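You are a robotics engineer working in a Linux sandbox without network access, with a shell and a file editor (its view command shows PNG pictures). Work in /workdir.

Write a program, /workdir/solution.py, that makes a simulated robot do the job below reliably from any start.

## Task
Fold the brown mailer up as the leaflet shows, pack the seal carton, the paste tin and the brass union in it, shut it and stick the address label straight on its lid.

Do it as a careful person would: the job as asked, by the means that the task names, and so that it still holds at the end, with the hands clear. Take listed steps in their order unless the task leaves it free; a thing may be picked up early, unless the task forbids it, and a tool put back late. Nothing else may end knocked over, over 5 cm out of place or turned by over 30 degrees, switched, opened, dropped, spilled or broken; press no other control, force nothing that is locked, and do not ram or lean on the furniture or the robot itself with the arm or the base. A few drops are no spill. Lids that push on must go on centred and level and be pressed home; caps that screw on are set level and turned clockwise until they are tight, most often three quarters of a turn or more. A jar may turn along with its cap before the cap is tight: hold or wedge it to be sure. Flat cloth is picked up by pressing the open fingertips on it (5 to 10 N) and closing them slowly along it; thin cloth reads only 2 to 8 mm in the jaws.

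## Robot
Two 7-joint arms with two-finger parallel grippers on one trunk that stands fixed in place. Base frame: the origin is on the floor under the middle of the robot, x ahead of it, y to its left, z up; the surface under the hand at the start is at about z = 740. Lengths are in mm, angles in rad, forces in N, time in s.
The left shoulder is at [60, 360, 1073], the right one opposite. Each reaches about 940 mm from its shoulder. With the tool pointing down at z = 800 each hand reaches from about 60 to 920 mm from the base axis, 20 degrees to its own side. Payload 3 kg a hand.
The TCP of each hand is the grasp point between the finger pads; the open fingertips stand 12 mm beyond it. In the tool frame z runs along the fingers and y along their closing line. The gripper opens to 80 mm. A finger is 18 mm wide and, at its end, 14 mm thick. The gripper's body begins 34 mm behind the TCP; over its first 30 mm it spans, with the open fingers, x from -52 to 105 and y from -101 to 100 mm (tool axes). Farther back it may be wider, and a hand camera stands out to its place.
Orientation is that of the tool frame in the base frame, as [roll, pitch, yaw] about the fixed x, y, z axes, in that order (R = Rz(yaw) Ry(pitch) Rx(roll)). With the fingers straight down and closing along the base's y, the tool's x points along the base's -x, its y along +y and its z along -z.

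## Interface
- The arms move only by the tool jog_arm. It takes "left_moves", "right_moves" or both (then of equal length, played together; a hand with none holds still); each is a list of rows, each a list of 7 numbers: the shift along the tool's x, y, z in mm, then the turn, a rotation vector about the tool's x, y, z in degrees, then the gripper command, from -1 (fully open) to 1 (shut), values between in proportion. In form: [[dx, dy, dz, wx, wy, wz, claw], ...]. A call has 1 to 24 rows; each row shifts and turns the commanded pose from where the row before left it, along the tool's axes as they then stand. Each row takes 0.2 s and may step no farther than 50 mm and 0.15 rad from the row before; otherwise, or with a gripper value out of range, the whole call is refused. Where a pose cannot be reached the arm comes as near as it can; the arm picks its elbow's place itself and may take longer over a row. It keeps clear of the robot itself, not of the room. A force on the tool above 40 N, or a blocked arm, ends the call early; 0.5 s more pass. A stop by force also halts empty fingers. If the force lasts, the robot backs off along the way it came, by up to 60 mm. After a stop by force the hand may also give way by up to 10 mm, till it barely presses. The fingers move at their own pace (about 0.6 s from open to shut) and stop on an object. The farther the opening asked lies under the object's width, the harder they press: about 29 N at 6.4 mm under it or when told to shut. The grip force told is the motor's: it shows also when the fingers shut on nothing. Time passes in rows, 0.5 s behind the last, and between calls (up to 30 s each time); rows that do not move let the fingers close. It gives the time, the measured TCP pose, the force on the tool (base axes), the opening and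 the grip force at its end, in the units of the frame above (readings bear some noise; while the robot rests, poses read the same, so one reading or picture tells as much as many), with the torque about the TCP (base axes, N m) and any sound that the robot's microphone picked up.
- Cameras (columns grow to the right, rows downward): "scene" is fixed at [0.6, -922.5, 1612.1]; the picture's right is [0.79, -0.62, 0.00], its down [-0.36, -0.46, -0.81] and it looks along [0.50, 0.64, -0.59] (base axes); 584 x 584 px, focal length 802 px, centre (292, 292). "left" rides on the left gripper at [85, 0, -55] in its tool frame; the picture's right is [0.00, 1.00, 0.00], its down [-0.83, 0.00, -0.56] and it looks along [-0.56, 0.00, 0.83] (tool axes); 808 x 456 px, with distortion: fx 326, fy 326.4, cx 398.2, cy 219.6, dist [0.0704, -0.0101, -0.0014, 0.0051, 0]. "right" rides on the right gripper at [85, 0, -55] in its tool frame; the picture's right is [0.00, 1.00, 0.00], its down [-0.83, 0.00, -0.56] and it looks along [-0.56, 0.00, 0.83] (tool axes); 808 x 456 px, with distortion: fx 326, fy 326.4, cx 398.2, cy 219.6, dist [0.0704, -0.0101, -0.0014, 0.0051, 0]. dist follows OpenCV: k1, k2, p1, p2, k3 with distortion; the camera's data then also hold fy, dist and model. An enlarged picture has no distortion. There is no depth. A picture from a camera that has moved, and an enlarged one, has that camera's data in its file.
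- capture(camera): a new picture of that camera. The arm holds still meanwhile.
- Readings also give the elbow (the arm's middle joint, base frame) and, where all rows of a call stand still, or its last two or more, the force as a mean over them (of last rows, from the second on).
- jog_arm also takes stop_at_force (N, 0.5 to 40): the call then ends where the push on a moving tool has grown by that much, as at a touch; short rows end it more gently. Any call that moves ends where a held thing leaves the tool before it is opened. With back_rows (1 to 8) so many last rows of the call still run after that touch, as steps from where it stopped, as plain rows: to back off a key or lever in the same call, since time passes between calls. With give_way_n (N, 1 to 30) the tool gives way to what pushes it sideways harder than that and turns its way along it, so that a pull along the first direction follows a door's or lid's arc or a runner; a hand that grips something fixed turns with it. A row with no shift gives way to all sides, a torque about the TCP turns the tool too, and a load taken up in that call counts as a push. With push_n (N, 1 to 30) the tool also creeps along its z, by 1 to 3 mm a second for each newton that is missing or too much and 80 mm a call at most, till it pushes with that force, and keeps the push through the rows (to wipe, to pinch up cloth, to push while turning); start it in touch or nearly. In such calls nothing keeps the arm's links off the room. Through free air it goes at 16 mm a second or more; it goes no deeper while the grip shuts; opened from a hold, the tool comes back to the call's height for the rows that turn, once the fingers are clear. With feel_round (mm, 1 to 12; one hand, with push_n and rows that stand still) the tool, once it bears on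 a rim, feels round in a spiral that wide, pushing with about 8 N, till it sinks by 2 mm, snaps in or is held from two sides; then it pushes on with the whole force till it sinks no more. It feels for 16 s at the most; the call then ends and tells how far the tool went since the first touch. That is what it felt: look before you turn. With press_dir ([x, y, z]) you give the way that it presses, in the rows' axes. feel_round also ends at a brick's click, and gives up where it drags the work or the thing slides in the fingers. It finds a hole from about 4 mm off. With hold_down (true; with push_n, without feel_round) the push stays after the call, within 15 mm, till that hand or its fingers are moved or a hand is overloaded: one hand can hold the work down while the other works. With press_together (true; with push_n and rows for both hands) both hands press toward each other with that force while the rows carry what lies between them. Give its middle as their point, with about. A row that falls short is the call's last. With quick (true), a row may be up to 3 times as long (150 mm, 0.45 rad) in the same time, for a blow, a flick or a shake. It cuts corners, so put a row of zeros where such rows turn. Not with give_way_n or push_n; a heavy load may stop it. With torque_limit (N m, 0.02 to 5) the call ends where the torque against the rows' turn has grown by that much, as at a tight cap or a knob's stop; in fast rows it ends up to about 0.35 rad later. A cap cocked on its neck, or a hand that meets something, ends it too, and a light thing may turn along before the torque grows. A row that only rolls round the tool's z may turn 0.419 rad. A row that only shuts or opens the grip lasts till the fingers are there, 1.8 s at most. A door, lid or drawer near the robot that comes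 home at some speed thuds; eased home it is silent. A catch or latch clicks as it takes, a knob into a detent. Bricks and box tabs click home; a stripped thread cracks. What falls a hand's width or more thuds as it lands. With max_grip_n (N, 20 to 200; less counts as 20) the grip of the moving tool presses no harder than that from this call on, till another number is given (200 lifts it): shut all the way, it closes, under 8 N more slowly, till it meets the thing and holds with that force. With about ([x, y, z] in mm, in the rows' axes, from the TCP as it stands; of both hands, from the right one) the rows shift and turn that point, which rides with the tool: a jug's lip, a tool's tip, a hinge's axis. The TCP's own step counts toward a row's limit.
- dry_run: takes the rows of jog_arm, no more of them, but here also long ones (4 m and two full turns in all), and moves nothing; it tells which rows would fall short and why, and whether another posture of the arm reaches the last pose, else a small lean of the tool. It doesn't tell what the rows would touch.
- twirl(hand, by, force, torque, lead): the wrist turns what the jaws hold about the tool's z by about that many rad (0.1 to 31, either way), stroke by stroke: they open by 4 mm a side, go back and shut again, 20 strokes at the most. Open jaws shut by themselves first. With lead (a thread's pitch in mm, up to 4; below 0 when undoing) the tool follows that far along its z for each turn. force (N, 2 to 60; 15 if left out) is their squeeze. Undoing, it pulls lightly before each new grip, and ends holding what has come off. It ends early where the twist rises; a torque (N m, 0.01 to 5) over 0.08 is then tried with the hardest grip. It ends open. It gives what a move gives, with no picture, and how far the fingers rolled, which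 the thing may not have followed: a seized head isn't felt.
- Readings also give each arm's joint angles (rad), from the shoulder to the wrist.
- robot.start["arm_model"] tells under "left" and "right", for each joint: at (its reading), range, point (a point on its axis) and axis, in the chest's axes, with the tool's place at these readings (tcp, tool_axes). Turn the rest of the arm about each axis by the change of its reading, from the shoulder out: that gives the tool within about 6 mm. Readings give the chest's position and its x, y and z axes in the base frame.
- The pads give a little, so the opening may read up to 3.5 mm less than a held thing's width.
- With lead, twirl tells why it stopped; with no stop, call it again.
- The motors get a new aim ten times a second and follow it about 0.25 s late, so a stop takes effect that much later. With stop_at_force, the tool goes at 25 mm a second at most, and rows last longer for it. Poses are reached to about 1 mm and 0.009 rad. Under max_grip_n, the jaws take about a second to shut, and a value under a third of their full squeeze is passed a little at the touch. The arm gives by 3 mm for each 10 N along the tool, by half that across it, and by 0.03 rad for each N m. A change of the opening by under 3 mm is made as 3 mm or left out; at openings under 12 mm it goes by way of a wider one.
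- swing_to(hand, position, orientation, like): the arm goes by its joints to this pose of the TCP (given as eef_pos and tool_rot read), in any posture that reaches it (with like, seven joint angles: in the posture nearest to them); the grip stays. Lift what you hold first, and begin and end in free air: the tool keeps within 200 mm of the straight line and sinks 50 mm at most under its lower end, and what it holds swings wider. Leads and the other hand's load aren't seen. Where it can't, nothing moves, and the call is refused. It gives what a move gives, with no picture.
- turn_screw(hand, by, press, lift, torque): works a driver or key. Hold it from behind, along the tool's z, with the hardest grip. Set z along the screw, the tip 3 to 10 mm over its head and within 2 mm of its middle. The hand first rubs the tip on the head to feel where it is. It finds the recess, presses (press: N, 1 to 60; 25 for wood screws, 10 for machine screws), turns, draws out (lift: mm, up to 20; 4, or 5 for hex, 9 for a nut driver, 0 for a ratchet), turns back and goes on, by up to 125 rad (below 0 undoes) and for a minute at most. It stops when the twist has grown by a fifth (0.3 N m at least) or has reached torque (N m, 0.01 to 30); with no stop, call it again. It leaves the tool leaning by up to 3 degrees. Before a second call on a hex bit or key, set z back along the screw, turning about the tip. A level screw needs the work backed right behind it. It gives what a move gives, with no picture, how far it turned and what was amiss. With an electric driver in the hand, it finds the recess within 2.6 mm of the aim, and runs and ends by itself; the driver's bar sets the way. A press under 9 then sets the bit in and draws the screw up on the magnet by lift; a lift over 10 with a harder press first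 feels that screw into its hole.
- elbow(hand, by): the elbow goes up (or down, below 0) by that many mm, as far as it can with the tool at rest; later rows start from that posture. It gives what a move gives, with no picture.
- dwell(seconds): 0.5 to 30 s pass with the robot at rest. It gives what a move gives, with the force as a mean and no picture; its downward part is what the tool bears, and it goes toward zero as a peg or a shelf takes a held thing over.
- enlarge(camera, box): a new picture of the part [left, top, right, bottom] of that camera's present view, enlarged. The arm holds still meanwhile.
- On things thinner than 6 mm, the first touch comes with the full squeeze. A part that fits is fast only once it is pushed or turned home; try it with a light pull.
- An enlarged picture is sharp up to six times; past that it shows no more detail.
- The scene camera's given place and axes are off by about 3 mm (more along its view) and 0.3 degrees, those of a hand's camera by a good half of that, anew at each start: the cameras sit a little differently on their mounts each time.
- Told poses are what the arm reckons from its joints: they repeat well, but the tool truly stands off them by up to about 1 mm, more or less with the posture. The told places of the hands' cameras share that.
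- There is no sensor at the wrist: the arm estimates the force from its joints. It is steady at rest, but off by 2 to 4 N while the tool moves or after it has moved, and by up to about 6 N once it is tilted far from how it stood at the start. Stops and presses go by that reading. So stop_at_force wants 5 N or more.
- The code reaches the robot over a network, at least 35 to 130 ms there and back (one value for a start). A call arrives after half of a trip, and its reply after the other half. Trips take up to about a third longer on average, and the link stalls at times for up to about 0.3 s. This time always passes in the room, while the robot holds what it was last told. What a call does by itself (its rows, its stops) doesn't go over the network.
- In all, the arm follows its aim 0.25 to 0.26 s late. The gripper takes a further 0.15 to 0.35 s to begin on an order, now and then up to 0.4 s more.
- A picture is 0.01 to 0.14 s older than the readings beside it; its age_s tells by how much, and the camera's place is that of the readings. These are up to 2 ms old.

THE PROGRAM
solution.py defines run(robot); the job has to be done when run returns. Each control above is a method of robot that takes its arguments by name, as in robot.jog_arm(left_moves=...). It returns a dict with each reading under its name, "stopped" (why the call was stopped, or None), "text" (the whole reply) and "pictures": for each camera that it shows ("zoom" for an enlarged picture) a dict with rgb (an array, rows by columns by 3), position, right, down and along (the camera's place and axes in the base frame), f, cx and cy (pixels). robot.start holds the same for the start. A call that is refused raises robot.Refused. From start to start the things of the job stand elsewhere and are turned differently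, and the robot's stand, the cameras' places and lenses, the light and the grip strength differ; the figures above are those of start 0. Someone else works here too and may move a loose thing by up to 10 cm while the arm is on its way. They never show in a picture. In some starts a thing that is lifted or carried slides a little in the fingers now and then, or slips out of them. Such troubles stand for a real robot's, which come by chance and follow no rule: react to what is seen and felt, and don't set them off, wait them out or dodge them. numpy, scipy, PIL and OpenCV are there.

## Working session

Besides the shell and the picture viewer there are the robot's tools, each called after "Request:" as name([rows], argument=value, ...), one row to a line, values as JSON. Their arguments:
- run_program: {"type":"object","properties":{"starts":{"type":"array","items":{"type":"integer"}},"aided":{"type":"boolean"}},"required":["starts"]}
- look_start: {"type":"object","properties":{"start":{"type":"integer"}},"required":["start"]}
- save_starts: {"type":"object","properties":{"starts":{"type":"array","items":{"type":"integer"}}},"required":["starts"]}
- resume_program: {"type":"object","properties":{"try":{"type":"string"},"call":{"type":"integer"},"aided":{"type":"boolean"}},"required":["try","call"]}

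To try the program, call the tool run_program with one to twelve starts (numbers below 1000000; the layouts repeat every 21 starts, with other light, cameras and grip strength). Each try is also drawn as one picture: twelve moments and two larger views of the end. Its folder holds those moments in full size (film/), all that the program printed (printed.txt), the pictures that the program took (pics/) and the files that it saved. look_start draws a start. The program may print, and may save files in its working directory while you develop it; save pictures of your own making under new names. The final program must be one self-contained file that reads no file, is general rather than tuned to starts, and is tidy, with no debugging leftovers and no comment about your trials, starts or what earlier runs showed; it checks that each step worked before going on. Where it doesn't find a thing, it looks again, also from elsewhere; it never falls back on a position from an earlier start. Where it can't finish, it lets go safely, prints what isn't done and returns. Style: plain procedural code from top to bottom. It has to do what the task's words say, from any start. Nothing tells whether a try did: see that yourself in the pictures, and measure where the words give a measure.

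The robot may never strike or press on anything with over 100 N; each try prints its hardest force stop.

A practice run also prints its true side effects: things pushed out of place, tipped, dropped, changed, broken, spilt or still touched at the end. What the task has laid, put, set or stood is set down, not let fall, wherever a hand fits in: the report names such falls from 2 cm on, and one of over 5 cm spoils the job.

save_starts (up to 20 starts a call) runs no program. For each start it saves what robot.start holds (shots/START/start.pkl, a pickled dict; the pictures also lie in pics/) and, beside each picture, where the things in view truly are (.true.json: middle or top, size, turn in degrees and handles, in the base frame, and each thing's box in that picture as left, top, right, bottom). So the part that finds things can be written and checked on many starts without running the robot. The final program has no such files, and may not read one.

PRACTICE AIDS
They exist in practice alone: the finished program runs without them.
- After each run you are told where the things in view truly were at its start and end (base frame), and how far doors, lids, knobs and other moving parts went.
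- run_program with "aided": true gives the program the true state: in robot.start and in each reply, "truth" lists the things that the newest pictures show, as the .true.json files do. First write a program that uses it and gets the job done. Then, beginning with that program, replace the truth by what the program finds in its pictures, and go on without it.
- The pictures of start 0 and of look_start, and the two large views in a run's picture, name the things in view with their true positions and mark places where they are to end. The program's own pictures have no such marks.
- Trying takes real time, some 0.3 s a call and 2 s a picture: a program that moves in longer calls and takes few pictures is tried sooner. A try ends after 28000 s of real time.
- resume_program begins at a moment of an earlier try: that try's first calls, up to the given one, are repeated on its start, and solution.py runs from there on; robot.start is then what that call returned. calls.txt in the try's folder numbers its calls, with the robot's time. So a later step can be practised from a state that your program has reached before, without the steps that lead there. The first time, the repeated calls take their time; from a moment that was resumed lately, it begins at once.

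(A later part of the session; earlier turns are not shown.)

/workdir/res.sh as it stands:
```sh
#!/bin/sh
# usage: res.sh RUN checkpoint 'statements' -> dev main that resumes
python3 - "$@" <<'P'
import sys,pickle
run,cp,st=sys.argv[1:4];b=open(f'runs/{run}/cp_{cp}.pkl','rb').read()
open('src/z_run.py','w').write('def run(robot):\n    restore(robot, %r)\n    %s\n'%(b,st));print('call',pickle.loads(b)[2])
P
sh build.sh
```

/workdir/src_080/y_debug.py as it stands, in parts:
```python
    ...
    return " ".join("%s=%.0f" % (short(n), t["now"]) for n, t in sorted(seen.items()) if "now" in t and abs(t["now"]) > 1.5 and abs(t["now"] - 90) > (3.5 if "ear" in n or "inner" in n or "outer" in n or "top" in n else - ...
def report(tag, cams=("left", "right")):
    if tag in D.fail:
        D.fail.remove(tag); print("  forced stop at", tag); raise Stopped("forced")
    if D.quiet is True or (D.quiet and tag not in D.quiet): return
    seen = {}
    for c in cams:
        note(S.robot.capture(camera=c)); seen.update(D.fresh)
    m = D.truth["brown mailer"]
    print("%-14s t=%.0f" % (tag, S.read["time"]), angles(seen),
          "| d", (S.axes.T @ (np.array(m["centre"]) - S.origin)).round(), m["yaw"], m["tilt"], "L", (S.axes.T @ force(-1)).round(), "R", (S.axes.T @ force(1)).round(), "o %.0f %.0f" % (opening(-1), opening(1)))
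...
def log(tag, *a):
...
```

Request:
run_program(starts=[13,1,2,3,4,6], aided=true)

```text
start 13: the program ran to its end; ended at 1762 s after 1114 calls; force stops 1, the hardest at 40 N; side effects: none; picture: runs/083_start13/film.png
truly, at the start (base frame, mm): brown mailer middle [652.0, 29.0, 741.0], turned 91.0 degrees; seal carton middle [810.0, 275.0, 748.0], turned -60.0 degrees; brown mailer inside top [648.0, 29.0, 743.0], turned 91.0 degrees; paste tin middle [509.0, 318.0, 748.0], turned 117.0 degrees; brass union middle [890.0, 224.0, 748.0], turned -159.0 degrees; address label middle [566.0, -267.0, 815.0], turned -85.0 degrees; label feeder middle [612.0, -263.0, 777.0], turned -85.0 degrees; brown mailer left inner wall middle [655.0, -158.0, 741.0], turned to 0.0 degrees (shut 90.0, open 0.0); brown mailer left wall top middle [654.0, -126.0, 741.0], turned to 0.0 degrees (shut 90.0, open 0.0); brown mailer left outer wall middle [654.0, -94.0, 741.0], turned to -0.0 degrees (shut 90.0, open 0.0); brown mailer left back ear middle [573.0, -86.0, 741.0], turned to 0.0 degrees (shut 90.0, open 0.0); brown mailer right inner wall middle [649.0, 215.0, 741.0], turned to 0.0 degrees (shut 90.0, open 0.0); brown mailer left front ear middle [735.0, -83.0, 741.0], turned to -0.0 degrees (shut 90.0, open 0.0); brown mailer left lid wing middle [490.0, -77.0, 741.0], turned to 0.0 degrees (shut 90.0, open 0.0); brown mailer right wall top middle [649.0, 184.0, 741.0], turned to 0.0 degrees (shut 90.0, open 0.0); brown mailer right back ear middle [569.0, 141.0, 741.0], turned to 0.0 degrees (shut 90.0, open 0.0)
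truly, at the end (base frame, mm): address label middle [570.0, 207.0, 799.0], turned -87.0 degrees; brown mailer left wall top middle [567.0, 298.0, 800.0], turned to 86.8 degrees (shut 90.0, open 0.0); brown mailer right wall top middle [575.0, 118.0, 800.0], turned to 84.4 degrees (shut 90.0, open 0.0); brown mailer left outer wall middle [566.0, 302.0, 771.0], turned to 89.6 degrees (shut 90.0, open 0.0); brown mailer right outer wall middle [575.0, 115.0, 771.0], turned to 89.6 degrees (shut 90.0, open 0.0); brown mailer left lid wing middle [568.0, 288.0, 776.0], turned to 94.6 degrees (shut 90.0, open 0.0); brown mailer left inner wall middle [567.0, 295.0, 771.0], turned to 93.1 degrees (shut 90.0, open 0.0); brown mailer right lid wing middle [576.0, 128.0, 776.0], turned to 95.6 degrees (shut 90.0, open 0.0); brown mailer right inner wall middle [575.0, 121.0, 772.0], turned to 95.7 degrees (shut 90.0, open 0.0); brown mailer lid middle [571.0, 208.0, 797.0], turned to 91.5 degrees (shut 90.0, open 0.0); brown mailer back wall middle [624.0, 211.0, 771.0], turned to 91.0 degrees (shut 90.0, open 0.0); brown mailer tuck flap middle [520.0, 206.0, 769.0], turned to 88.0 degrees (shut 90.0, open 0.0); brown mailer front wall middle [517.0, 206.0, 770.0], turned to 89.4 degrees (shut 90.0, open 0.0); label feeder middle [612.0, -263.0, 777.0], turned -85.0 degrees
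truly, parts that move: brown mailer left inner wall turns from 90 (shut) to 0 (open) degrees: 0 at the start, 0 to 111.7 on the way, 93.1 at the end; brown mailer left wall top turns from 90 (shut) to 0 (open) degrees: 0 at the start, -0.1 to 99 on the way, 86.8 at the end; brown mailer left outer wall turns from 90 (shut) to 0 (open) degrees: -0 at the start, -0 to 90.6 on the way, 89.6 at the end; brown mailer left back ear turns from 90 (shut) to 0 (open) degrees: 0 at the start, -24.6 to 160.6 on the way, 89.5 at the end; brown mailer right inner wall turns from 90 (shut) to 0 (open) degrees: 0 at the start, 0 to 112 on the way, 95.7 at the end; brown mailer left front ear turns from 90 (shut) to 0 (open) degrees: -0 at the start, -0 to 160.7 on the way, 89.5 at the end; brown mailer left lid wing turns from 90 (shut) to 0 (open) degrees: 0 at the start, 0 to 161.6 on the way, 94.6 at the end; brown mailer right wall top turns from 90 (shut) to 0 (open) degrees: 0 at the start, -0.1 to 98.4 on the way, 84.4 at the end
The mailer is folded, packed, shut and labelled.

start 1: the program ran to its end; ended at 1509 s after 963 calls; force stops 0; side effects: none; picture: runs/083_start1/film.png
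truly, at the start (base frame, mm): brown mailer middle [624.0, -5.0, 741.0], turned 130.0 degrees; seal carton middle [830.0, 342.0, 748.0], turned -101.0 degrees; brown mailer inside top [621.0, -8.0, 743.0], turned 130.0 degrees; paste tin middle [818.0, 235.0, 748.0], turned 87.0 degrees; brass union middle [522.0, 363.0, 748.0], turned 30.0 degrees; address label middle [656.0, -317.0, 815.0], turned -103.0 degrees; brown mailer lid middle [498.0, -110.0, 741.0], turned to -0.0 degrees (shut 90.0, open 0.0); brown mailer tuck flap middle [439.0, -159.0, 741.0], turned to -0.0 degrees (shut 90.0, open 0.0); brown mailer left lid wing middle [564.0, -190.0, 741.0], turned to 0.0 degrees (shut 90.0, open 0.0); brown mailer back wall middle [560.0, -58.0, 741.0], turned to -0.0 degrees (shut 90.0, open 0.0); brown mailer right lid wing middle [432.0, -31.0, 741.0], turned to 0.0 degrees (shut 90.0, open 0.0); brown mailer left back ear middle [634.0, -144.0, 741.0], turned to 0.0 degrees (shut 90.0, open 0.0); brown mailer right back ear middle [489.0, 30.0, 741.0], turned to 0.0 degrees (shut 90.0, open 0.0); brown mailer right inner wall middle [505.0, 138.0, 741.0], turned to 0.0 degrees (shut 90.0, open 0.0); brown mailer left outer wall middle [702.0, -100.0, 741.0], turned to -0.0 degrees (shut 90.0, open 0.0); brown mailer right outer wall middle [546.0, 89.0, 741.0], turned to -0.0 degrees (shut 90.0, open 0.0)
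truly, at the end (base frame, mm): address label middle [557.0, 160.0, 799.0], turned -87.0 degrees; brown mailer left wall top middle [556.0, 249.0, 800.0], turned to 87.2 degrees (shut 90.0, open 0.0); brown mailer right wall top middle [567.0, 69.0, 800.0], turned to 88.6 degrees (shut 90.0, open 0.0); brown mailer left outer wall middle [556.0, 252.0, 771.0], turned to 89.5 degrees (shut 90.0, open 0.0); brown mailer right outer wall middle [567.0, 65.0, 771.0], turned to 89.5 degrees (shut 90.0, open 0.0); brown mailer left lid wing middle [558.0, 239.0, 776.0], turned to 95.1 degrees (shut 90.0, open 0.0); brown mailer right lid wing middle [568.0, 78.0, 776.0], turned to 93.9 degrees (shut 90.0, open 0.0); brown mailer left inner wall middle [557.0, 245.0, 771.0], turned to 92.1 degrees (shut 90.0, open 0.0); brown mailer right inner wall middle [567.0, 72.0, 771.0], turned to 90.7 degrees (shut 90.0, open 0.0); brown mailer lid middle [562.0, 159.0, 797.0], turned to 91.5 degrees (shut 90.0, open 0.0); brown mailer back wall middle [615.0, 162.0, 771.0], turned to 91.0 degrees (shut 90.0, open 0.0); brown mailer tuck flap middle [511.0, 156.0, 769.0], turned to 88.0 degrees (shut 90.0, open 0.0); brown mailer front wall middle [508.0, 155.0, 770.0], turned to 89.4 degrees (shut 90.0, open 0.0); label feeder middle [702.0, -327.0, 777.0], turned -103.0 degrees
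truly, parts that move: brown mailer lid turns from 90 (shut) to 0 (open) degrees: -0 at the start, -1.7 to 91.5 on the way, 91.5 at the end; brown mailer tuck flap turns from 90 (shut) to 0 (open) degrees: -0 at the start, -0 to 117.4 on the way, 88 at the end; brown mailer left lid wing turns from 90 (shut) to 0 (open) degrees: 0 at the start, 0 to 163.2 on the way, 95.1 at the end; brown mailer back wall turns from 90 (shut) to 0 (open) degrees: -0 at the start, -0 to 146.9 on the way, 91 at the end; brown mailer right lid wing turns from 90 (shut) to 0 (open) degrees: 0 at the start, 0 to 159.5 on the way, 93.9 at the end; brown mailer left back ear turns from 90 (shut) to 0 (open) degrees: 0 at the start, -25.5 to 157.4 on the way, 89.5 at the end; brown mailer right back ear turns from 90 (shut) to 0 (open) degrees: 0 at the start, -25.5 to 161.1 on the way, 89.5 at the end; brown mailer right inner wall turns from 90 (shut) to 0 (open) degrees: 0 at the start, -0.4 to 109 on the way, 90.7 at the end
The mailer is folded, packed, shut and labelled.

start 2: the program ran to its end; ended at 1442 s after 893 calls; force stops 0; side effects: none; picture: runs/083_start2/film.png
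truly, at the start (base frame, mm): brown mailer middle [644.0, -85.0, 741.0], turned 10.0 degrees; seal carton middle [621.0, 336.0, 748.0], turned 55.0 degrees; brown mailer inside top [643.0, -81.0, 743.0], turned 10.0 degrees; paste tin middle [796.0, 202.0, 748.0], turned 48.0 degrees; brass union middle [553.0, 252.0, 748.0], turned 114.0 degrees; address label middle [634.0, -366.0, 815.0], turned -63.0 degrees; brown mailer left wall top middle [492.0, -113.0, 741.0], turned to 0.0 degrees (shut 90.0, open 0.0); brown mailer left inner wall middle [461.0, -118.0, 741.0], turned to 0.0 degrees (shut 90.0, open 0.0); brown mailer left outer wall middle [524.0, -107.0, 741.0], turned to -0.0 degrees (shut 90.0, open 0.0); brown mailer left front ear middle [547.0, -185.0, 741.0], turned to -0.0 degrees (shut 90.0, open 0.0); brown mailer left back ear middle [518.0, -25.0, 741.0], turned to 0.0 degrees (shut 90.0, open 0.0); brown mailer front wall middle [659.0, -166.0, 741.0], turned to 0.0 degrees (shut 90.0, open 0.0); brown mailer back wall middle [630.0, -4.0, 741.0], turned to -0.0 degrees (shut 90.0, open 0.0); brown mailer left lid wing middle [514.0, 58.0, 741.0], turned to 0.0 degrees (shut 90.0, open 0.0); brown mailer tuck flap middle [601.0, 152.0, 741.0], turned to -0.0 degrees (shut 90.0, open 0.0); label feeder middle [675.0, -345.0, 777.0], turned -63.0 degrees
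truly, at the end (base frame, mm): address label middle [561.0, 161.0, 799.0], turned -85.0 degrees; brown mailer left wall top middle [557.0, 250.0, 800.0], turned to 86.9 degrees (shut 90.0, open 0.0); brown mailer right wall top middle [572.0, 70.0, 800.0], turned to 88.8 degrees (shut 90.0, open 0.0); brown mailer left outer wall middle [557.0, 253.0, 771.0], turned to 89.5 degrees (shut 90.0, open 0.0); brown mailer left lid wing middle [559.0, 240.0, 776.0], turned to 94.3 degrees (shut 90.0, open 0.0); brown mailer right outer wall middle [572.0, 67.0, 771.0], turned to 89.5 degrees (shut 90.0, open 0.0); brown mailer left inner wall middle [557.0, 247.0, 771.0], turned to 92.8 degrees (shut 90.0, open 0.0); brown mailer right lid wing middle [572.0, 80.0, 776.0], turned to 92.8 degrees (shut 90.0, open 0.0); brown mailer right inner wall middle [572.0, 74.0, 771.0], turned to 90.5 degrees (shut 90.0, open 0.0); brown mailer lid middle [565.0, 160.0, 797.0], turned to 91.5 degrees (shut 90.0, open 0.0); brown mailer back wall middle [617.0, 165.0, 771.0], turned to 91.0 degrees (shut 90.0, open 0.0); brown mailer front wall middle [511.0, 156.0, 770.0], turned to 89.4 degrees (shut 90.0, open 0.0); brown mailer tuck flap middle [514.0, 156.0, 769.0], turned to 88.0 degrees (shut 90.0, open 0.0); label feeder middle [675.0, -345.0, 777.0], turned -63.0 degrees
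truly, parts that move: brown mailer left wall top turns from 90 (shut) to 0 (open) degrees: 0 at the start, -0.1 to 99.1 on the way, 86.9 at the end; brown mailer left inner wall turns from 90 (shut) to 0 (open) degrees: 0 at the start, 0 to 110.5 on the way, 92.8 at the end; brown mailer left outer wall turns from 90 (shut) to 0 (open) degrees: -0 at the start, -0 to 90.5 on the way, 89.5 at the end; brown mailer left front ear turns from 90 (shut) to 0 (open) degrees: -0 at the start, -0 to 162 on the way, 89.5 at the end; brown mailer left back ear turns from 90 (shut) to 0 (open) degrees: 0 at the start, -21.4 to 157.9 on the way, 89.5 at the end; brown mailer front wall turns from 90 (shut) to 0 (open) degrees: 0 at the start, 0 to 117.1 on the way, 89.4 at the end; brown mailer back wall turns from 90 (shut) to 0 (open) degrees: -0 at the start, -0 to 145.4 on the way, 91 at the end; brown mailer left lid wing turns from 90 (shut) to 0 (open) degrees: 0 at the start, 0 to 161.4 on the way, 94.3 at the end
The mailer is folded, packed, shut and labelled.

start 3: the program ran to its end; ended at 816 s after 523 calls; force stops 3, the hardest at 43 N; side effects: none; picture: runs/083_start3/film.png
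truly, at the start (base frame, mm): brown mailer middle [544.0, 76.0, 741.0], turned -105.0 degrees; seal carton middle [654.0, 337.0, 748.0], turned -101.0 degrees; brown mailer inside top [548.0, 75.0, 743.0], turned -105.0 degrees; paste tin middle [854.0, 174.0, 748.0], turned -145.0 degrees; brass union middle [805.0, 246.0, 748.0], turned 155.0 degrees; address label middle [738.0, -307.0, 815.0], turned -84.0 degrees; brown mailer left inner wall middle [593.0, 256.0, 741.0], turned to 0.0 degrees (shut 90.0, open 0.0); brown mailer left wall top middle [585.0, 225.0, 741.0], turned to 0.0 degrees (shut 90.0, open 0.0); brown mailer left front ear middle [496.0, 207.0, 741.0], turned to -0.0 degrees (shut 90.0, open 0.0); brown mailer left outer wall middle [576.0, 194.0, 741.0], turned to -0.0 degrees (shut 90.0, open 0.0); brown mailer right inner wall middle [494.0, -104.0, 741.0], turned to 0.0 degrees (shut 90.0, open 0.0); brown mailer right wall top middle [503.0, -73.0, 741.0], turned to 0.0 degrees (shut 90.0, open 0.0); brown mailer right outer wall middle [511.0, -42.0, 741.0], turned to -0.0 degrees (shut 90.0, open 0.0); brown mailer left back ear middle [652.0, 164.0, 741.0], turned to 0.0 degrees (shut 90.0, open 0.0); brown mailer right back ear middle [592.0, -55.0, 741.0], turned to 0.0 degrees (shut 90.0, open 0.0); brown mailer right front ear middle [435.0, -12.0, 741.0], turned to -0.0 degrees (shut 90.0, open 0.0)
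truly, at the end (base frame, mm): brown mailer middle [568.0, 157.0, 741.0], turned -90.0 degrees; seal carton middle [725.0, 366.0, 748.0], turned -101.0 degrees; brown mailer inside top [572.0, 157.0, 743.0], turned -90.0 degrees; paste tin middle [830.0, 366.0, 749.0], turned -111.0 degrees; brass union middle [724.0, 486.0, 748.0], turned 171.0 degrees; address label middle [738.0, -307.0, 815.0], turned -84.0 degrees; brown mailer left inner wall middle [568.0, 344.0, 742.0], turned to 0.0 degrees (shut 90.0, open 0.0); brown mailer left wall top middle [568.0, 312.0, 742.0], turned to -0.0 degrees (shut 90.0, open 0.0); brown mailer right wall top middle [569.0, 29.0, 790.0], turned to 53.8 degrees (shut 90.0, open 0.0); brown mailer left lid wing middle [642.0, 261.0, 850.0], turned to 0.7 degrees (shut 90.0, open 0.0); brown mailer right lid wing middle [642.0, 54.0, 850.0], turned to 0.0 degrees (shut 90.0, open 0.0); brown mailer right inner wall middle [569.0, 57.0, 802.0], turned to 58.3 degrees (shut 90.0, open 0.0); brown mailer left outer wall middle [568.0, 280.0, 742.0], turned to 0.2 degrees (shut 90.0, open 0.0); brown mailer right outer wall middle [569.0, 46.0, 764.0], turned to 51.7 degrees (shut 90.0, open 0.0); brown mailer left front ear middle [526.0, 246.0, 776.0], turned to 94.2 degrees (shut 90.0, open 0.0); brown mailer left back ear middle [604.0, 245.0, 773.0], turned to 95.7 degrees (shut 90.0, open 0.0)
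truly, parts that move: brown mailer left inner wall turns from 90 (shut) to 0 (open) degrees: 0 at the start, 0 to 0.1 on the way, 0 at the end; brown mailer left wall top turns from 90 (shut) to 0 (open) degrees: 0 at the start, 0 to 0 on the way, -0 at the end; brown mailer left front ear turns from 90 (shut) to 0 (open) degrees: -0 at the start, -0 to 160.6 on the way, 94.2 at the end; brown mailer left outer wall turns from 90 (shut) to 0 (open) degrees: -0 at the start, -0 to 3.1 on the way, 0.2 at the end; brown mailer right inner wall turns from 90 (shut) to 0 (open) degrees: 0 at the start, 0 to 110.7 on the way, 58.3 at the end; brown mailer right wall top turns from 90 (shut) to 0 (open) degrees: 0 at the start, -0.1 to 98.2 on the way, 53.8 at the end; brown mailer right outer wall turns from 90 (shut) to 0 (open) degrees: -0 at the start, -0.6 to 90.5 on the way, 51.7 at the end; brown mailer left back ear turns from 90 (shut) to 0 (open) degrees: 0 at the start, -26.8 to 162.9 on the way, 95.7 at the end
Stopped at locking the side walls: it did not stay folded: right outer, right top, right inner. Not done: locking the side walls, packing the goods, tucking in the lid, pressing the lid home, sticking on the label, smoothing the label.

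start 4: the program ran to its end; ended at 1254 s after 797 calls; force stops 0; side effects: none; picture: runs/083_start4/film.png
truly, at the start (base frame, mm): brown mailer middle [558.0, -22.0, 741.0], turned -59.0 degrees; seal carton middle [591.0, 224.0, 748.0], turned -173.0 degrees; brown mailer inside top [562.0, -20.0, 743.0], turned -59.0 degrees; paste tin middle [848.0, 158.0, 748.0], turned 78.0 degrees; brass union middle [697.0, 221.0, 748.0], turned 59.0 degrees; address label middle [741.0, -365.0, 815.0], turned -54.0 degrees; brown mailer left inner wall middle [462.0, 138.0, 741.0], turned to 0.0 degrees (shut 90.0, open 0.0); brown mailer left back ear middle [569.0, 117.0, 741.0], turned to 0.0 degrees (shut 90.0, open 0.0); brown mailer left wall top middle [478.0, 110.0, 741.0], turned to 0.0 degrees (shut 90.0, open 0.0); brown mailer left outer wall middle [495.0, 83.0, 741.0], turned to -0.0 degrees (shut 90.0, open 0.0); brown mailer left lid wing middle [645.0, 151.0, 741.0], turned to 0.0 degrees (shut 90.0, open 0.0); brown mailer right wall top middle [639.0, -154.0, 741.0], turned to 0.0 degrees (shut 90.0, open 0.0); brown mailer right outer wall middle [622.0, -127.0, 741.0], turned to -0.0 degrees (shut 90.0, open 0.0); brown mailer right front ear middle [548.0, -161.0, 741.0], turned to -0.0 degrees (shut 90.0, open 0.0); brown mailer right inner wall middle [655.0, -182.0, 741.0], turned to 0.0 degrees (shut 90.0, open 0.0); brown mailer left front ear middle [430.0, 33.0, 741.0], turned to -0.0 degrees (shut 90.0, open 0.0)
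truly, at the end (base frame, mm): address label middle [559.0, 148.0, 799.0], turned -87.0 degrees; brown mailer left wall top middle [560.0, 237.0, 800.0], turned to 89.4 degrees (shut 90.0, open 0.0); brown mailer right wall top middle [566.0, 56.0, 800.0], turned to 88.2 degrees (shut 90.0, open 0.0); brown mailer left outer wall middle [560.0, 240.0, 771.0], turned to 89.5 degrees (shut 90.0, open 0.0); brown mailer right outer wall middle [566.0, 53.0, 771.0], turned to 89.5 degrees (shut 90.0, open 0.0); brown mailer left lid wing middle [561.0, 227.0, 776.0], turned to 95.7 degrees (shut 90.0, open 0.0); brown mailer right lid wing middle [566.0, 67.0, 776.0], turned to 95.0 degrees (shut 90.0, open 0.0); brown mailer left inner wall middle [560.0, 233.0, 771.0], turned to 89.9 degrees (shut 90.0, open 0.0); brown mailer right inner wall middle [566.0, 60.0, 771.0], turned to 91.0 degrees (shut 90.0, open 0.0); brown mailer lid middle [563.0, 147.0, 797.0], turned to 91.5 degrees (shut 90.0, open 0.0); brown mailer back wall middle [616.0, 148.0, 771.0], turned to 91.0 degrees (shut 90.0, open 0.0); brown mailer tuck flap middle [512.0, 145.0, 769.0], turned to 88.0 degrees (shut 90.0, open 0.0); brown mailer front wall middle [509.0, 145.0, 770.0], turned to 89.4 degrees (shut 90.0, open 0.0); label feeder middle [778.0, -338.0, 777.0], turned -54.0 degrees
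truly, parts that move: brown mailer left inner wall turns from 90 (shut) to 0 (open) degrees: 0 at the start, 0 to 110.5 on the way, 89.9 at the end; brown mailer left back ear turns from 90 (shut) to 0 (open) degrees: 0 at the start, -22.4 to 155.7 on the way, 89.5 at the end; brown mailer left wall top turns from 90 (shut) to 0 (open) degrees: 0 at the start, 0 to 99.3 on the way, 89.4 at the end; brown mailer left outer wall turns from 90 (shut) to 0 (open) degrees: -0 at the start, -0 to 90.5 on the way, 89.5 at the end; brown mailer left lid wing turns from 90 (shut) to 0 (open) degrees: 0 at the start, 0 to 163.2 on the way, 95.7 at the end; brown mailer right wall top turns from 90 (shut) to 0 (open) degrees: 0 at the start, -0.1 to 98.9 on the way, 88.2 at the end; brown mailer right outer wall turns from 90 (shut) to 0 (open) degrees: -0 at the start, -1.4 to 90.5 on the way, 89.5 at the end; brown mailer right front ear turns from 90 (shut) to 0 (open) degrees: -0 at the start, -0 to 160.6 on the way, 89.5 at the end
The mailer is folded, packed, shut and labelled.

start 6: the program ran to its end; ended at 1379 s after 857 calls; force stops 0; side effects: none; picture: runs/083_start6/film.png
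truly, at the start (base frame, mm): brown mailer middle [571.0, 86.0, 741.0], turned 153.0 degrees; seal carton middle [722.0, 277.0, 748.0], turned 9.0 degrees; brown mailer inside top [569.0, 83.0, 743.0], turned 153.0 degrees; paste tin middle [542.0, 326.0, 748.0], turned -125.0 degrees; brass union middle [726.0, 365.0, 748.0], turned -136.0 degrees; address label middle [741.0, -244.0, 815.0], turned -89.0 degrees; brown mailer right lid wing middle [404.0, -12.0, 741.0], turned to 0.0 degrees (shut 90.0, open 0.0); brown mailer lid middle [496.0, -59.0, 741.0], turned to -0.0 degrees (shut 90.0, open 0.0); brown mailer tuck flap middle [460.0, -127.0, 741.0], turned to -0.0 degrees (shut 90.0, open 0.0); brown mailer right back ear middle [433.0, 67.0, 741.0], turned to 0.0 degrees (shut 90.0, open 0.0); brown mailer back wall middle [533.0, 13.0, 741.0], turned to -0.0 degrees (shut 90.0, open 0.0); brown mailer right front ear middle [507.0, 211.0, 741.0], turned to -0.0 degrees (shut 90.0, open 0.0); brown mailer left lid wing middle [587.0, -107.0, 741.0], turned to 0.0 degrees (shut 90.0, open 0.0); brown mailer right outer wall middle [462.0, 143.0, 741.0], turned to -0.0 degrees (shut 90.0, open 0.0); brown mailer right wall top middle [433.0, 158.0, 741.0], turned to -0.0 degrees (shut 90.0, open 0.0); brown mailer right inner wall middle [405.0, 172.0, 741.0], turned to -0.0 degrees (shut 90.0, open 0.0)
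truly, at the end (base frame, mm): address label middle [555.0, 155.0, 799.0], turned -85.0 degrees; brown mailer right wall top middle [564.0, 67.0, 800.0], turned to 86.3 degrees (shut 90.0, open 0.0); brown mailer left wall top middle [549.0, 247.0, 800.0], turned to 89.7 degrees (shut 90.0, open 0.0); brown mailer right outer wall middle [565.0, 64.0, 771.0], turned to 89.5 degrees (shut 90.0, open 0.0); brown mailer right lid wing middle [564.0, 77.0, 776.0], turned to 93.5 degrees (shut 90.0, open 0.0); brown mailer left outer wall middle [549.0, 250.0, 771.0], turned to 89.5 degrees (shut 90.0, open 0.0); brown mailer left lid wing middle [551.0, 238.0, 776.0], turned to 91.4 degrees (shut 90.0, open 0.0); brown mailer right inner wall middle [564.0, 71.0, 771.0], turned to 93.0 degrees (shut 90.0, open 0.0); brown mailer left inner wall middle [550.0, 243.0, 771.0], turned to 89.6 degrees (shut 90.0, open 0.0); brown mailer lid middle [557.0, 157.0, 797.0], turned to 91.5 degrees (shut 90.0, open 0.0); brown mailer back wall middle [610.0, 161.0, 771.0], turned to 91.0 degrees (shut 90.0, open 0.0); brown mailer front wall middle [503.0, 153.0, 770.0], turned to 89.4 degrees (shut 90.0, open 0.0); brown mailer tuck flap middle [506.0, 153.0, 769.0], turned to 88.0 degrees (shut 90.0, open 0.0); label feeder middle [787.0, -243.0, 777.0], turned -89.0 degrees
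truly, parts that move: brown mailer right lid wing turns from 90 (shut) to 0 (open) degrees: 0 at the start, 0 to 160 on the way, 93.5 at the end; brown mailer lid turns from 90 (shut) to 0 (open) degrees: -0 at the start, -1.5 to 91.5 on the way, 91.5 at the end; brown mailer tuck flap turns from 90 (shut) to 0 (open) degrees: -0 at the start, -0 to 117.9 on the way, 88 at the end; brown mailer right back ear turns from 90 (shut) to 0 (open) degrees: 0 at the start, -18.1 to 157.4 on the way, 89.5 at the end; brown mailer back wall turns from 90 (shut) to 0 (open) degrees: -0 at the start, -0 to 144.2 on the way, 91 at the end; brown mailer right front ear turns from 90 (shut) to 0 (open) degrees: -0 at the start, -0 to 157.2 on the way, 89.5 at the end; brown mailer left lid wing turns from 90 (shut) to 0 (open) degrees: 0 at the start, 0 to 159.1 on the way, 91.4 at the end; brown mailer right outer wall turns from 90 (shut) to 0 (open) degrees: -0 at the start, -1 to 90.5 on the way, 89.5 at the end
The mailer is folded, packed, shut and labelled.
```

```bash
cd /workdir; rm -rf src_080; cp -r src src_083; cat > tmp/odd.sh <<'E'
#!/bin/sh
# the unusual lines of some runs' logs
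for d in "$@"; do echo "=== $d"; grep -E "!!|Router|Louter|heard|regrip|lid height|Stopped|on lid|lie " runs/$d/log.txt | cut -c1-250 | sed 's/stopped in row/row/; s/the held thing left the tool; the commanded pose is now[a-z ]*err/LEFT/; s/the force on the tool passed its limit at/FORCE/'; done
E
chmod +x tmp/odd.sh; tmp/odd.sh 083_start3 083_start13 083_start1 083_start2 083_start4 083_start6 080_start7 080_start17; grep "==" runs/083_start3/log.txt
```

```text
=== 083_start3
  !! left t=31 row 5 (left hand): LEFT [  77.7 -187.5   -0. ] [] [-0.   0.9  0.1  1.5 -0.1  0.5 -0.1]
  !! right t=640 row 7 (right hand): FORCE 40 N (the reading err [ 2.9 -1.  -6.1] [] [ 1.   0.8 -0.4  1.7  0.3  0.7  0.6]
  mailer t=668 [569. 151. -89.] err [ 0.1 -3.   0.5] 0.95 Router=53/51 Rtop=83/55 Rinner=111/59 f=69/67 b=88/85 lid=-0/1
  !! right t=695 row 2 (right hand): FORCE 43 N (the reading err [ 5.7 -3.5 24.6] [] [0.7 0.6 0.  1.9 0.7 0.5 0.1]
  mailer t=722 [575. 158. -90.] err [ 1.2 -3.   0.4] 0.95 Router=54/52 Rtop=77/55 Rinner=116/59 f=69/67 b=85/82 lid=-0/1
  !! right t=781 row 2 (right hand): FORCE 43 N (the reading err [ 0.8 -2.3 21.9] [] [0.7 0.6 0.  1.9 0.7 0.5 0.1]
  mailer t=807 [570. 155. -89.] err [ 1.6 -2.2  0.6] 0.95 Router=54/52 Rtop=79/54 Rinner=114/58 f=68/67 b=84/79 lid=-5/0
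Stopped at locking the side walls: it did not stay folded: right outer, right top, right inner. Not done: locking the side walls, packing the goods, tucking in the lid, pressing the lid home, sticking on the label, smoothing the label.
=== 083_start13
  !! right t=111  err [-103.4  356.1 -112.4] ['an: row 1 (row 1: the arm would meet the other arm; short by 10.0 mm and 0.035 rad)'] [ 1.   0.7 -0.2  1.7 -0.1  0.7  0.9]
  !! right t=112  err [-128.   445.2    7.6] ['an: row 1 (row 1: the arm would meet the other arm; short by 41.0 mm and 0.0 rad)'] [ 1.   0.7 -0.2  1.7 -0.1  0.7  0.9]
  !! left t=259  err [ 285.1 -167.     0.9] ['n: row 2 (row 2: the arm would meet the other arm; short by 4.0 mm and 0.0 rad)'] [ 0.7  1.  -0.6  1.6  1.   0.6 -2.6]
  !! left t=260 row 1 (right hand): FORCE 40 N (the reading err [ 1.4 -0.6  2. ] [] [ 0.7  1.  -0.6  1.6  1.   0.6 -2.6]
  mailer t=915 [573. 199. -91.] err [ 0.7 -1.2 -0.8] 0.95 Router=90/90 Rtop=85/70 Rinner=90/108 f=83/82 b=89/87 lid=1/1
    heard: click, click
  mailer t=990 [574. 199. -91.] err [ 0.9 -1.6 -0. ] 0.95 Router=91/90 Rtop=90/85 Rinner=89/96 f=90/90 b=90/88 lid=-0/1
  !! left t=1045 row 2 (left hand): LEFT [0.8 0.  2. ] [] [ 0.3  0.5 -0.1  2.3  0.5  0.4 -0.3]
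  mailer t=1092 [573. 201. -91.] err [0.3 0.4 0.3] 0.96 Louter=54/52 Ltop=71/54 Linner=90/54 f=91/90 b=90/88 lid=0/1
    heard: click, click
  mailer t=1167 [571. 199. -91.] err [-0.1 -1.8  0. ] 0.95 Louter=90/90 Ltop=90/87 Linner=90/92 f=91/90 b=90/89 lid=1/1
  !! left t=1255 row 8 (left hand): LEFT [ 17.3 -10.7   0.6] [] [ 0.3  0.8 -0.5  1.8  0.6  0.7 -0.6]
  !! left t=1291 row 3 (left hand): LEFT [16.3 50.2 -2.3] [] [-0.4  0.5  0.2  2.3 -0.3  0.4  0. ]
  lid height t=1600 58.57
  lie t=1655 [-0.  21.4 -0.2] 0.86 [-0.7  1.9 21.2] 0.18
  on lid t=1700 [ 0.2  0.9 -0.3] 0.9 [ 0.5  0.4 59. ] 0.0
  on lid t=1760 [0.3 1.2 0.7] 0.9 [-0.3  0.1 59. ] 0.0
=== 083_start1
  !! left t=107  err [ 1.9 20.8 -9.5] ['n: row 7 (row 7: the arm would meet the other arm; short by 23.0 mm and 0.0 rad)'] [ 1.4  0.4 -1.2  2.1  0.4  0.9 -1.6]
    heard: click, click
  mailer t=881 [566. 148. -91.] err [ 0.6 -1.5 -0.6] 0.95 Router=92/90 Rtop=90/89 Rinner=90/91 f=90/90 b=90/88 lid=0/1
  !! left t=936 row 2 (left hand): LEFT [-0.   0.3  2. ] [] [ 0.4  0.5 -0.1  2.3  0.5  0.4 -0.2]
    heard: click, click
  mailer t=981 [567. 149. -90.] err [-0.2 -0.4 -0.5] 0.96 Louter=92/90 Ltop=90/87 Linner=90/92 f=91/90 b=90/89 lid=1/1
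  lid height t=1351 57.59
  lie t=1404 [ 0.9 29.8 -0.4] 0.78 [-1.3  0.5 28.8] 0.48
  on lid t=1448 [-3.1 -3.2 -1.1] 0.82 [-2.6 -3.6 59. ] 1.0
  on lid t=1507 [-2.4 -2.8  1.1] 0.82 [-2.4 -4.1 59. ] 0.0
=== 083_start2
  !! right t=112  err [-111.3  371.5 -114. ] ['an: row 1 (row 1: the arm would meet the other arm; short by 16.0 mm and 0.052 rad)'] [ 1.   0.5 -0.2  1.9 -0.1  0.6  0.8]
  !! right t=114  err [-114.9  486.3    5.8] ['an: row 1 (row 1: the arm would meet the other arm; short by 42.0 mm and 0.0 rad)'] [ 1.   0.5 -0.2  1.9 -0.1  0.6  0.8]
    heard: click, click
  mailer t=803 [565. 150. -90.] err [ 1.  -2.4  0.3] 0.94 Router=91/90 Rtop=90/89 Rinner=90/90 f=90/90 b=90/88 lid=0/1
  !! left t=858 row 2 (left hand): LEFT [1.3 0.1 2. ] [] [ 0.4  0.5 -0.1  2.3  0.5  0.4 -0.2]
    heard: click, click
  mailer t=905 [564. 149. -90.] err [-0.6 -0.6  0.2] 0.95 Louter=90/90 Ltop=90/87 Linner=90/93 f=92/90 b=90/89 lid=0/1
  lid height t=1282 58.06
  lie t=1337 [ 2.3 25.5  0.4] 0.79 [ 0.6  1.9 26.2] 0.33
  on lid t=1380 [-1.7 -2.  -0.3] 0.87 [-2.  -2.4 59. ] 0.0
  on lid t=1440 [-2.1 -1.9  0.5] 0.87 [-1.6 -2.  59. ] 0.0
=== 083_start4
  !! left t=119  err [ -5.5  53.3 -25.8] ['n: row 6 (row 6: the arm would meet the other arm; short by 20.0 mm and 0.0 rad)'] [-1.2  0.7  1.5  2.2 -0.8  1.1 -0.8]
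    heard: click, click
  mailer t=645 [564. 152. -89.] err [ 0.2 -1.3 -0.2] 0.95 Router=92/90 Rtop=91/89 Rinner=95/91 f=92/90 b=88/88 lid=1/1
  !! left t=697 row 2 (left hand): LEFT [-0.5 -0.7  2.4] [] [ 0.4  0.5 -0.1  2.3  0.6  0.4 -0.2]
    heard: click, click
  mailer t=740 [567. 152. -89.] err [ 2.  -0.4  0. ] 0.96 Louter=92/90 Ltop=90/90 Linner=90/90 f=90/90 b=90/89 lid=-0/1
  lid height t=1100 58.56
  lie t=1152 [ 1.9 25.1  0.1] 0.72 [ 0.8  1.4 23.1] 0.31
  on lid t=1194 [-1.3 -3.   0.5] 0.77 [-1.1 -3.2 59. ] 1.0
  on lid t=1252 [-2.1 -3.1 -1.5] 0.78 [-1.8 -3.9 59. ] 1.0
=== 083_start6
  !! left t=32 row 5 (left hand): LEFT [-94.6 -82.2  -0.1] [] [-0.1  0.6  0.   2.1 -0.   0.5 -0.1]
    heard: click, click
  mailer t=718 [561. 149. -90.] err [-0.1 -1.   0.1] 0.95 Router=90/90 Rtop=90/86 Rinner=90/93 f=91/90 b=89/88 lid=0/1
  !! left t=774 row 2 (left hand): LEFT [0.8 0.4 0.2] [] [ 0.4  0.5 -0.1  2.3  0.5  0.4 -0.2]
    heard: click, click
  mailer t=818 [560. 150. -90.] err [-0.7 -0.1  0.4] 0.96 Louter=90/90 Ltop=90/90 Linner=90/90 f=91/90 b=90/89 lid=0/1
  !! left t=873 row 3 (left hand): LEFT [-0.3  0.2 -0.3] [] [ 0.3  0.7 -0.4  2.1  0.7  0.3 -0.5]
  !! left t=874 row 5 (left hand): the force on the tool changed by as much as was asked; the c err [ 0.7 -0.6 14.3] [] [ 0.3  0.7 -0.3  2.   0.7  0.3 -0.6]
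  lid height t=1220 58.67
  lie t=1273 [-0.6 22.  -0.6] 0.88 [-0.5  1.4 23.4] 0.36
  on lid t=1318 [ 1.1 -0.4 -0.9] 0.88 [ 2.2 -0.3 59. ] 0.0
  on lid t=1377 [ 0.8 -0.5 -0.4] 0.88 [ 2.  -0.6 59. ] 0.0
=== 080_start7
    heard: click, click
  mailer t=621 [563. 151. -90.] err [ 0.3 -1.6  0.5] 0.93 Router=93/90 Rtop=89/89 Rinner=90/90 f=92/90 b=90/88 lid=1/1
    heard: click, click
  mailer t=720 [564. 152. -89.] err [-0.4 -1.1  0.1] 0.94 Louter=93/90 Ltop=83/90 Linner=90/90 f=92/90 b=90/89 lid=2/1
  lid height t=1087 58.96
  lie t=1138 [ 0.6 22.  -0.5] 0.87 [-0.4  1.9 22.1] 0.01
  on lid t=1183 [-0.3  0.5 -0.8] 0.85 [ 0.3 -0.9 59. ] -1.0
  on lid t=1242 [-0.5  0.7 -1.4] 0.86 [-0.2 -0.6 59. ] -1.0
=== 080_start17
  !! right t=585 row 4 (right hand): LEFT [ 1.  -0.5  2.2] [] [ 1.1  0.8 -0.4  1.7  0.3  0.8  0.6]
    heard: click, click
  mailer t=625 [566. 151. -91.] err [0.4 0.3 0.2] 0.94 Router=90/90 Rtop=91/87 Rinner=94/92 f=90/90 b=89/88 lid=-1/1
  mailer t=724 [566. 152. -91.] err [1.  0.9 0.1] 0.94 Louter=89/90 Ltop=90/70 Linner=90/108 f=90/90 b=89/88 lid=-0/1
    heard: click, click
  mailer t=797 [567. 152. -91.] err [ 1.2  1.1 -0.1] 0.94 Louter=89/90 Ltop=90/87 Linner=90/93 f=90/90 b=90/89 lid=0/1
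  lid height t=1145 58.77
  lie t=1196 [ 1.4 26.2 -0.3] 0.84 [ 0.4  2.5 25. ] 0.48
  on lid t=1239 [-0.4 -0.8  0.3] 0.86 [ 0.9 -2.2 59. ] 1.0
  on lid t=1296 [ 0.7 -1.1 -0.9] 0.87 [ 0.9 -1.6 59. ] 0.0
== survey: call 21 t=17 v6
== park_goods: call 71 t=86 v11
== front: call 187 t=270 v21
== back: call 220 t=334 v23
== fold_walls: call 221 t=334 v23
== ears-1: call 297 t=471 v27
== ears1: call 345 t=567 v29
== fold_in_ears: call 346 t=568 v29
```

```bash
cd /workdir; awk '$1>=346 && $1<=440' runs/083_start3/calls.txt | cut -c1-150 | awk '{printf "%s %s %s|", $1,$2,$4}'; echo; awk '$1>=625 && $1<=700' runs/083_start3/joints.txt | sed 's/\[[^]]*,[^]]*\] //g' | head -70; ls runs/083_start3 | head -80 | tr '\n' ' '
```

```text
346 568.1 jog_arm|347 568.9 jog_arm|348 570.3 jog_arm|349 571.1 jog_arm|350 572.7 jog_arm|351 573.5 jog_arm|352 576.1 jog_arm|353 577.3 jog_arm|354 579.9 jog_arm|355 581.3 jog_arm|356 582.3 jog_arm|357 583.1 jog_arm|358 586.1 jog_arm|359 588.7 jog_arm|360 590.1 jog_arm|361 591.3 jog_arm|362 593.1 jog_arm|363 594.7 jog_arm|364 598.7 jog_arm|365 601.9 jog_arm|366 603.6 jog_arm|367 604.4 jog_arm|368 605.4 jog_arm|369 608.2 jog_arm|370 611.3 jog_arm|371 612.7 jog_arm|372 614.7 jog_arm|373 615.5 jog_arm|374 617.2 jog_arm|375 618.4 jog_arm|376 619.4 jog_arm|377 624.8 jog_arm|378 626.2 jog_arm|379 627.4 jog_arm|380 628.4 jog_arm|381 629.5 jog_arm|382 630.5 jog_arm|383 632.0 jog_arm|384 633.2 jog_arm|385 634.6 jog_arm|386 636.2 jog_arm|387 638.2 jog_arm|388 640.2 jog_arm|389 642.9 jog_arm|390 644.5 jog_arm|391 645.4 jog_arm|392 647.0 jog_arm|393 648.8 jog_arm|394 650.4 jog_arm|395 651.2 jog_arm|396 653.6 jog_arm|397 654.4 jog_arm|398 655.2 jog_arm|399 656.8 jog_arm|400 657.6 jog_arm|401 658.4 jog_arm|402 659.8 jog_arm|403 660.7 swing_to|404 661.5 jog_arm|405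 661.6 capture|406 662.5 jog_arm|407 665.5 jog_arm|408 666.8 swing_to|409 667.6 jog_arm|410 667.8 capture|411 670.2 jog_arm|412 671.7 jog_arm|413 672.5 jog_arm|414 674.5 jog_arm|415 675.3 jog_arm|416 677.1 jog_arm|417 678.4 jog_arm|418 680.9 jog_arm|419 682.1 jog_arm|420 683.1 jog_arm|421 684.0 jog_arm|422 687.0 jog_arm|423 688.8 jog_arm|424 692.2 jog_arm|425 693.2 jog_arm|426 694.4 jog_arm|427 695.3 jog_arm|428 696.7 jog_arm|429 698.3 jog_arm|430 699.1 jog_arm|431 700.7 jog_arm|432 703.4 jog_arm|433 705.0 jog_arm|434 705.8 jog_arm|435 708.2 jog_arm|436 709.0 jog_arm|437 709.8 jog_arm|438 711.4 jog_arm|439 712.2 jog_arm|440 713.0 jog_arm|
626.2 [-0.2  0.2  8.9] [ 1.5 -3.9  1.9]
627.4 [-0.2  0.2  8.9] [ 0.1 -4.5  2.1]
628.4 [-0.3 -0.1  8.9] [-1.2 -5.1  0.5]
629.5 [-0.1 -0.5  8.6] [ 1.3 -4.4  0.9]
630.5 [-0.2  0.2  8.9] [ 1.  -2.4  5.6]
632.0 [ 0.3 -0.4  8.9] [-0.5 -0.4  0.7]
633.2 [ 0.4 -0.8  9.1] [-0.8 -1.2  4. ]
634.6 [ 0.  -0.5  8.8] [ 1.7 -6.2  4.2]
636.2 [-0.1 -0.1  9. ] [-0.3 -2.8  5.4]
638.2 [1.1 0.7 8.1] [-4.8 -9.  19.6]
640.2 [ 1.3  1.2 -1.2] [-0.6 -5.4  3.9]
642.9 [ 1.5 -1.9  1.9] [ 0.5 -0.8 -0.2]
644.5 [ 1.2 -0.8  1.6] [-0.2 -3.9  0.9]
645.4 [ 2.3 -1.4  0.9] [-0.4 -2.9 -0.7]
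647.0 [ 0.6 -0.3  1.2] [-0.4 -1.6  0.1]
648.8 [ 0.3 -1.2  1. ] [ 0.6 -1.9  0.6]
650.4 [ 1.5 -0.5  0.9] [ 0.2 -2.8  0.7]
651.2 [ 1.4 -0.9  0. ] [ 0.7 -1.   1.2]
653.6 [ 0.3 -0.2  0.6] [-1.  -4.5  1.8]
654.4 [ 0.4 -0.5  1.1] [-1.  -4.4  1.8]
655.2 [ 0.3 -0.3  1.2] [-1.  -4.4  1.8]
656.8 [ 0.8 -0.2  0.8] [-1.  -4.5  1.8]
657.6 [ 0.7 -0.2  0.7] [-1.  -4.5  1.8]
658.4 [ 0.7 -0.1  0.6] [-1.1 -4.5  1.9]
659.8 [ 1.4 -1.1  0.8] [-1.4 -2.1  1.6]
660.7 [ 0.4 -1.2  0.7] [ 0.1 -1.5  0.2]
661.5 [ 0.2 -1.3  0.6] [ 0.  -1.4  0.3]
662.5 [ 0.3 -1.2  0.7] [-0.1 -1.5  0.3]
665.5 [ 0.2 -0.9  0.5] [-0.1 -3.1 -0.5]
666.8 [ 0.8 -0.7  1. ] [ 1.3 -3.9  1.1]
667.6 [ 0.7 -0.5  1. ] [ 0.9 -4.   1.2]
670.2 [ 0.8 -0.7  1.1] [ 0.9 -4.   1.2]
671.7 [ 1.3 -1.6  1.8] [ 0.7 -2.6  1.1]
672.5 [ 1.3 -1.4  1.8] [ 0.6 -3.   0.4]
674.5 [ 2.  -1.5  1.5] [ 0.6 -4.1  0.3]
675.3 [ 1.8 -1.6  1.7] [ 0.4 -4.   0.2]
677.1 [ 1.4 -0.4  2.1] [ 0.3 -3.1 -0.9]
678.4 [2.2 0.4 1.1] [ 0.5 -3.1 -2.3]
680.9 [ 1.8 -0.4  3. ] [ 0.6 -3.2 -2.3]
682.1 [ 1.2 -0.1  2.6] [ 0.5 -3.2 -2.3]
683.1 [ 0.1 -0.7  7.7] [ 0.4 -3.1 -2.3]
684.0 [ 0.1 -0.8  7.9] [ 0.6 -3.1 -2.3]
687.0 [ 0.2 -0.2  7.6] [ 1.5 -3.8  1.5]
688.8 [ 0.  -1.   8.4] [ 0.5 -3.3  1.4]
692.2 [1.7 3.2 6.1] [ -4.2 -12.2  18.4]
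693.2 [1.4 3.2 6.4] [ -4.  -12.3  18.2]
694.4 [2.  3.1 5.4] [ -8.2 -13.4  36.8]
695.3 [0.  1.4 4.9] [ 1.1 -6.   7.9]
696.7 [ 0.1 -0.6  5. ] [-1.7 -4.9  6. ]
698.3 [-0.5 -0.5  6.1] [ 0.8 -1.6 -1. ]
699.1 [ 0.  -0.6  5.3] [ 0.7 -1.6 -0.8]
calls.txt cp_back.pkl cp_ears-1.pkl cp_ears1.pkl cp_fold_in_ears.pkl cp_fold_walls.pkl cp_front.pkl cp_park_goods.pkl cp_survey.pkl film film.png joints.txt log.txt pics printed.txt solution.py v001.pkl v002.pkl v003.pkl v004.pkl v005.pkl v006.pkl v007.pkl v008.pkl v009.pkl v010.pkl v011.pkl v012.pkl v013.pkl v014.pkl v015.pkl v016.pkl v017.pkl v018.pkl v019.pkl v020.pkl v021.pkl v022.pkl v023.pkl v024.pkl v025.pkl v026.pkl v027.pkl v028.pkl v029.pkl v030.pkl v031.pkl v032.pkl v033.pkl v034.pkl v035.pkl v036.pkl v037.pkl 
```

```bash
cd /workdir; ./res.sh 083_start3 fold_in_ears 'D.loud=True; D.quiet=False; D.k=100
    s=1
    fetch_mailer(); take_front_wall(-s, 32); D.quiet=True; raise_side(s); stand_back_wall(s); bend_side(s); D.quiet=False; report("bent")
    for stage in ((78, 25, 102), (90, 25, 97), (100, 22), (110, 19), (120, 16), (135, 9), (150, 0)):
        move(s, straddling(s, *stage), step=6, still=1); report(str(stage[0]))
    checkpoint("150")
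    move(s, side_pose(s, (96, 24), 26, -8, 1), step=6, still=2); report("26")
    move(s, (side_pose(s, (95, 24), 16, -8, 1)[0], None, 0), step=6, still=4)
    report("squeeze")
    move(s, still=7, push_n=18, max_grip_n=20); report("18")'
sed -i 's/def report(tag, cams=("left", "right")):/def report(tag, cams=("left", "right", "scene")):/' src/y_debug.py; sh build.sh
```

```text
call 346
```

Request:
resume_program(try="083_start3", call=346, aided=true)

```text
start 3: the program crashed; ended at 578 s after 8 calls; force stops 1, the hardest at 59 N; side effects: spk mailer front is still touched; picture: runs/084_start3/film.png
truly, at the start (base frame, mm): brown mailer middle [544.0, 76.0, 741.0], turned -105.0 degrees; seal carton middle [654.0, 337.0, 748.0], turned -101.0 degrees; brown mailer inside top [548.0, 75.0, 743.0], turned -105.0 degrees; paste tin middle [854.0, 174.0, 748.0], turned -145.0 degrees; brass union middle [805.0, 246.0, 748.0], turned 155.0 degrees; address label middle [738.0, -307.0, 815.0], turned -84.0 degrees; brown mailer left inner wall middle [593.0, 256.0, 741.0], turned to 0.0 degrees (shut 90.0, open 0.0); brown mailer left wall top middle [585.0, 225.0, 741.0], turned to 0.0 degrees (shut 90.0, open 0.0); brown mailer left front ear middle [496.0, 207.0, 741.0], turned to -0.0 degrees (shut 90.0, open 0.0); brown mailer left outer wall middle [576.0, 194.0, 741.0], turned to -0.0 degrees (shut 90.0, open 0.0); brown mailer right inner wall middle [494.0, -104.0, 741.0], turned to 0.0 degrees (shut 90.0, open 0.0); brown mailer right wall top middle [503.0, -73.0, 741.0], turned to 0.0 degrees (shut 90.0, open 0.0); brown mailer right outer wall middle [511.0, -42.0, 741.0], turned to -0.0 degrees (shut 90.0, open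 0.0); brown mailer left back ear middle [652.0, 164.0, 741.0], turned to 0.0 degrees (shut 90.0, open 0.0); brown mailer right back ear middle [592.0, -55.0, 741.0], turned to 0.0 degrees (shut 90.0, open 0.0); brown mailer right front ear middle [435.0, -12.0, 741.0], turned to -0.0 degrees (shut 90.0, open 0.0)
truly, at the end (base frame, mm): brown mailer middle [583.0, 189.0, 742.0], turned -89.0 degrees; seal carton middle [729.0, 398.0, 748.0], turned -101.0 degrees; brown mailer inside top [587.0, 189.0, 743.0], turned -89.0 degrees; paste tin middle [830.0, 366.0, 749.0], turned -111.0 degrees; brass union middle [724.0, 486.0, 748.0], turned 171.0 degrees; address label middle [738.0, -307.0, 815.0], turned -84.0 degrees; brown mailer front wall middle [515.0, 187.0, 766.0], turned to 60.0 degrees (shut 90.0, open 0.0); brown mailer left front ear middle [533.0, 285.0, 777.0], turned to 72.2 degrees (shut 90.0, open 0.0); brown mailer left outer wall middle [580.0, 311.0, 742.0], turned to 1.7 degrees (shut 90.0, open 0.0); brown mailer right front ear middle [517.0, 74.0, 765.0], turned to -2.8 degrees (shut 90.0, open 0.0); brown mailer left wall top middle [580.0, 344.0, 743.0], turned to 0.7 degrees (shut 90.0, open 0.0); brown mailer back wall middle [666.0, 191.0, 742.0], turned to 0.0 degrees (shut 90.0, open 0.0); brown mailer right outer wall middle [586.0, 66.0, 742.0], turned to 0.0 degrees (shut 90.0, open 0.0); brown mailer left inner wall middle [579.0, 375.0, 745.0], turned to 0.8 degrees (shut 90.0, open 0.0); brown mailer left back ear middle [662.0, 304.0, 743.0], turned to 4.2 degrees (shut 90.0, open 0.0); brown mailer right inner wall middle [587.0, 2.0, 742.0], turned to 0.0 degrees (shut 90.0, open 0.0)
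truly, parts that move: brown mailer left inner wall turns from 90 (shut) to 0 (open) degrees: 0 at the start, 0 to 1.4 on the way, 0.8 at the end; brown mailer left wall top turns from 90 (shut) to 0 (open) degrees: 0 at the start, 0 to 2.5 on the way, 0.7 at the end; brown mailer left front ear turns from 90 (shut) to 0 (open) degrees: -0 at the start, -1.8 to 128.2 on the way, 72.2 at the end; brown mailer left outer wall turns from 90 (shut) to 0 (open) degrees: -0 at the start, -0 to 15.5 on the way, 1.7 at the end; brown mailer right inner wall turns from 90 (shut) to 0 (open) degrees: 0 at the start, -0.1 to 0.2 on the way, 0 at the end; brown mailer right wall top turns from 90 (shut) to 0 (open) degrees: 0 at the start, -0.1 to 0.4 on the way, -0 at the end; brown mailer right outer wall turns from 90 (shut) to 0 (open) degrees: -0 at the start, -0 to 1.3 on the way, 0 at the end; brown mailer left back ear turns from 90 (shut) to 0 (open) degrees: 0 at the start, 0 to 16 on the way, 4.2 at the end
  bite t=578 7.6
Traceback (most recent call last):
  File "solution.py", line 1660, in run
    fetch_mailer(); take_front_wall(-s, 32); D.quiet=True; raise_side(s); stand_back_wall(s); bend_side(s); D.quiet=False; report("bent")
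                    ~~~~~~~~~~~~~~~^^^^^^^^
  File "solution.py", line 995, in take_front_wall
    bite(s, *CARD)
    ~~~~^^^^^^^^^^
  File "solution.py", line 130, in bite
    raise Stopped("the %s hand missed its grip" % HAND[s])
<run_path>.Stopped: the left hand missed its grip
```

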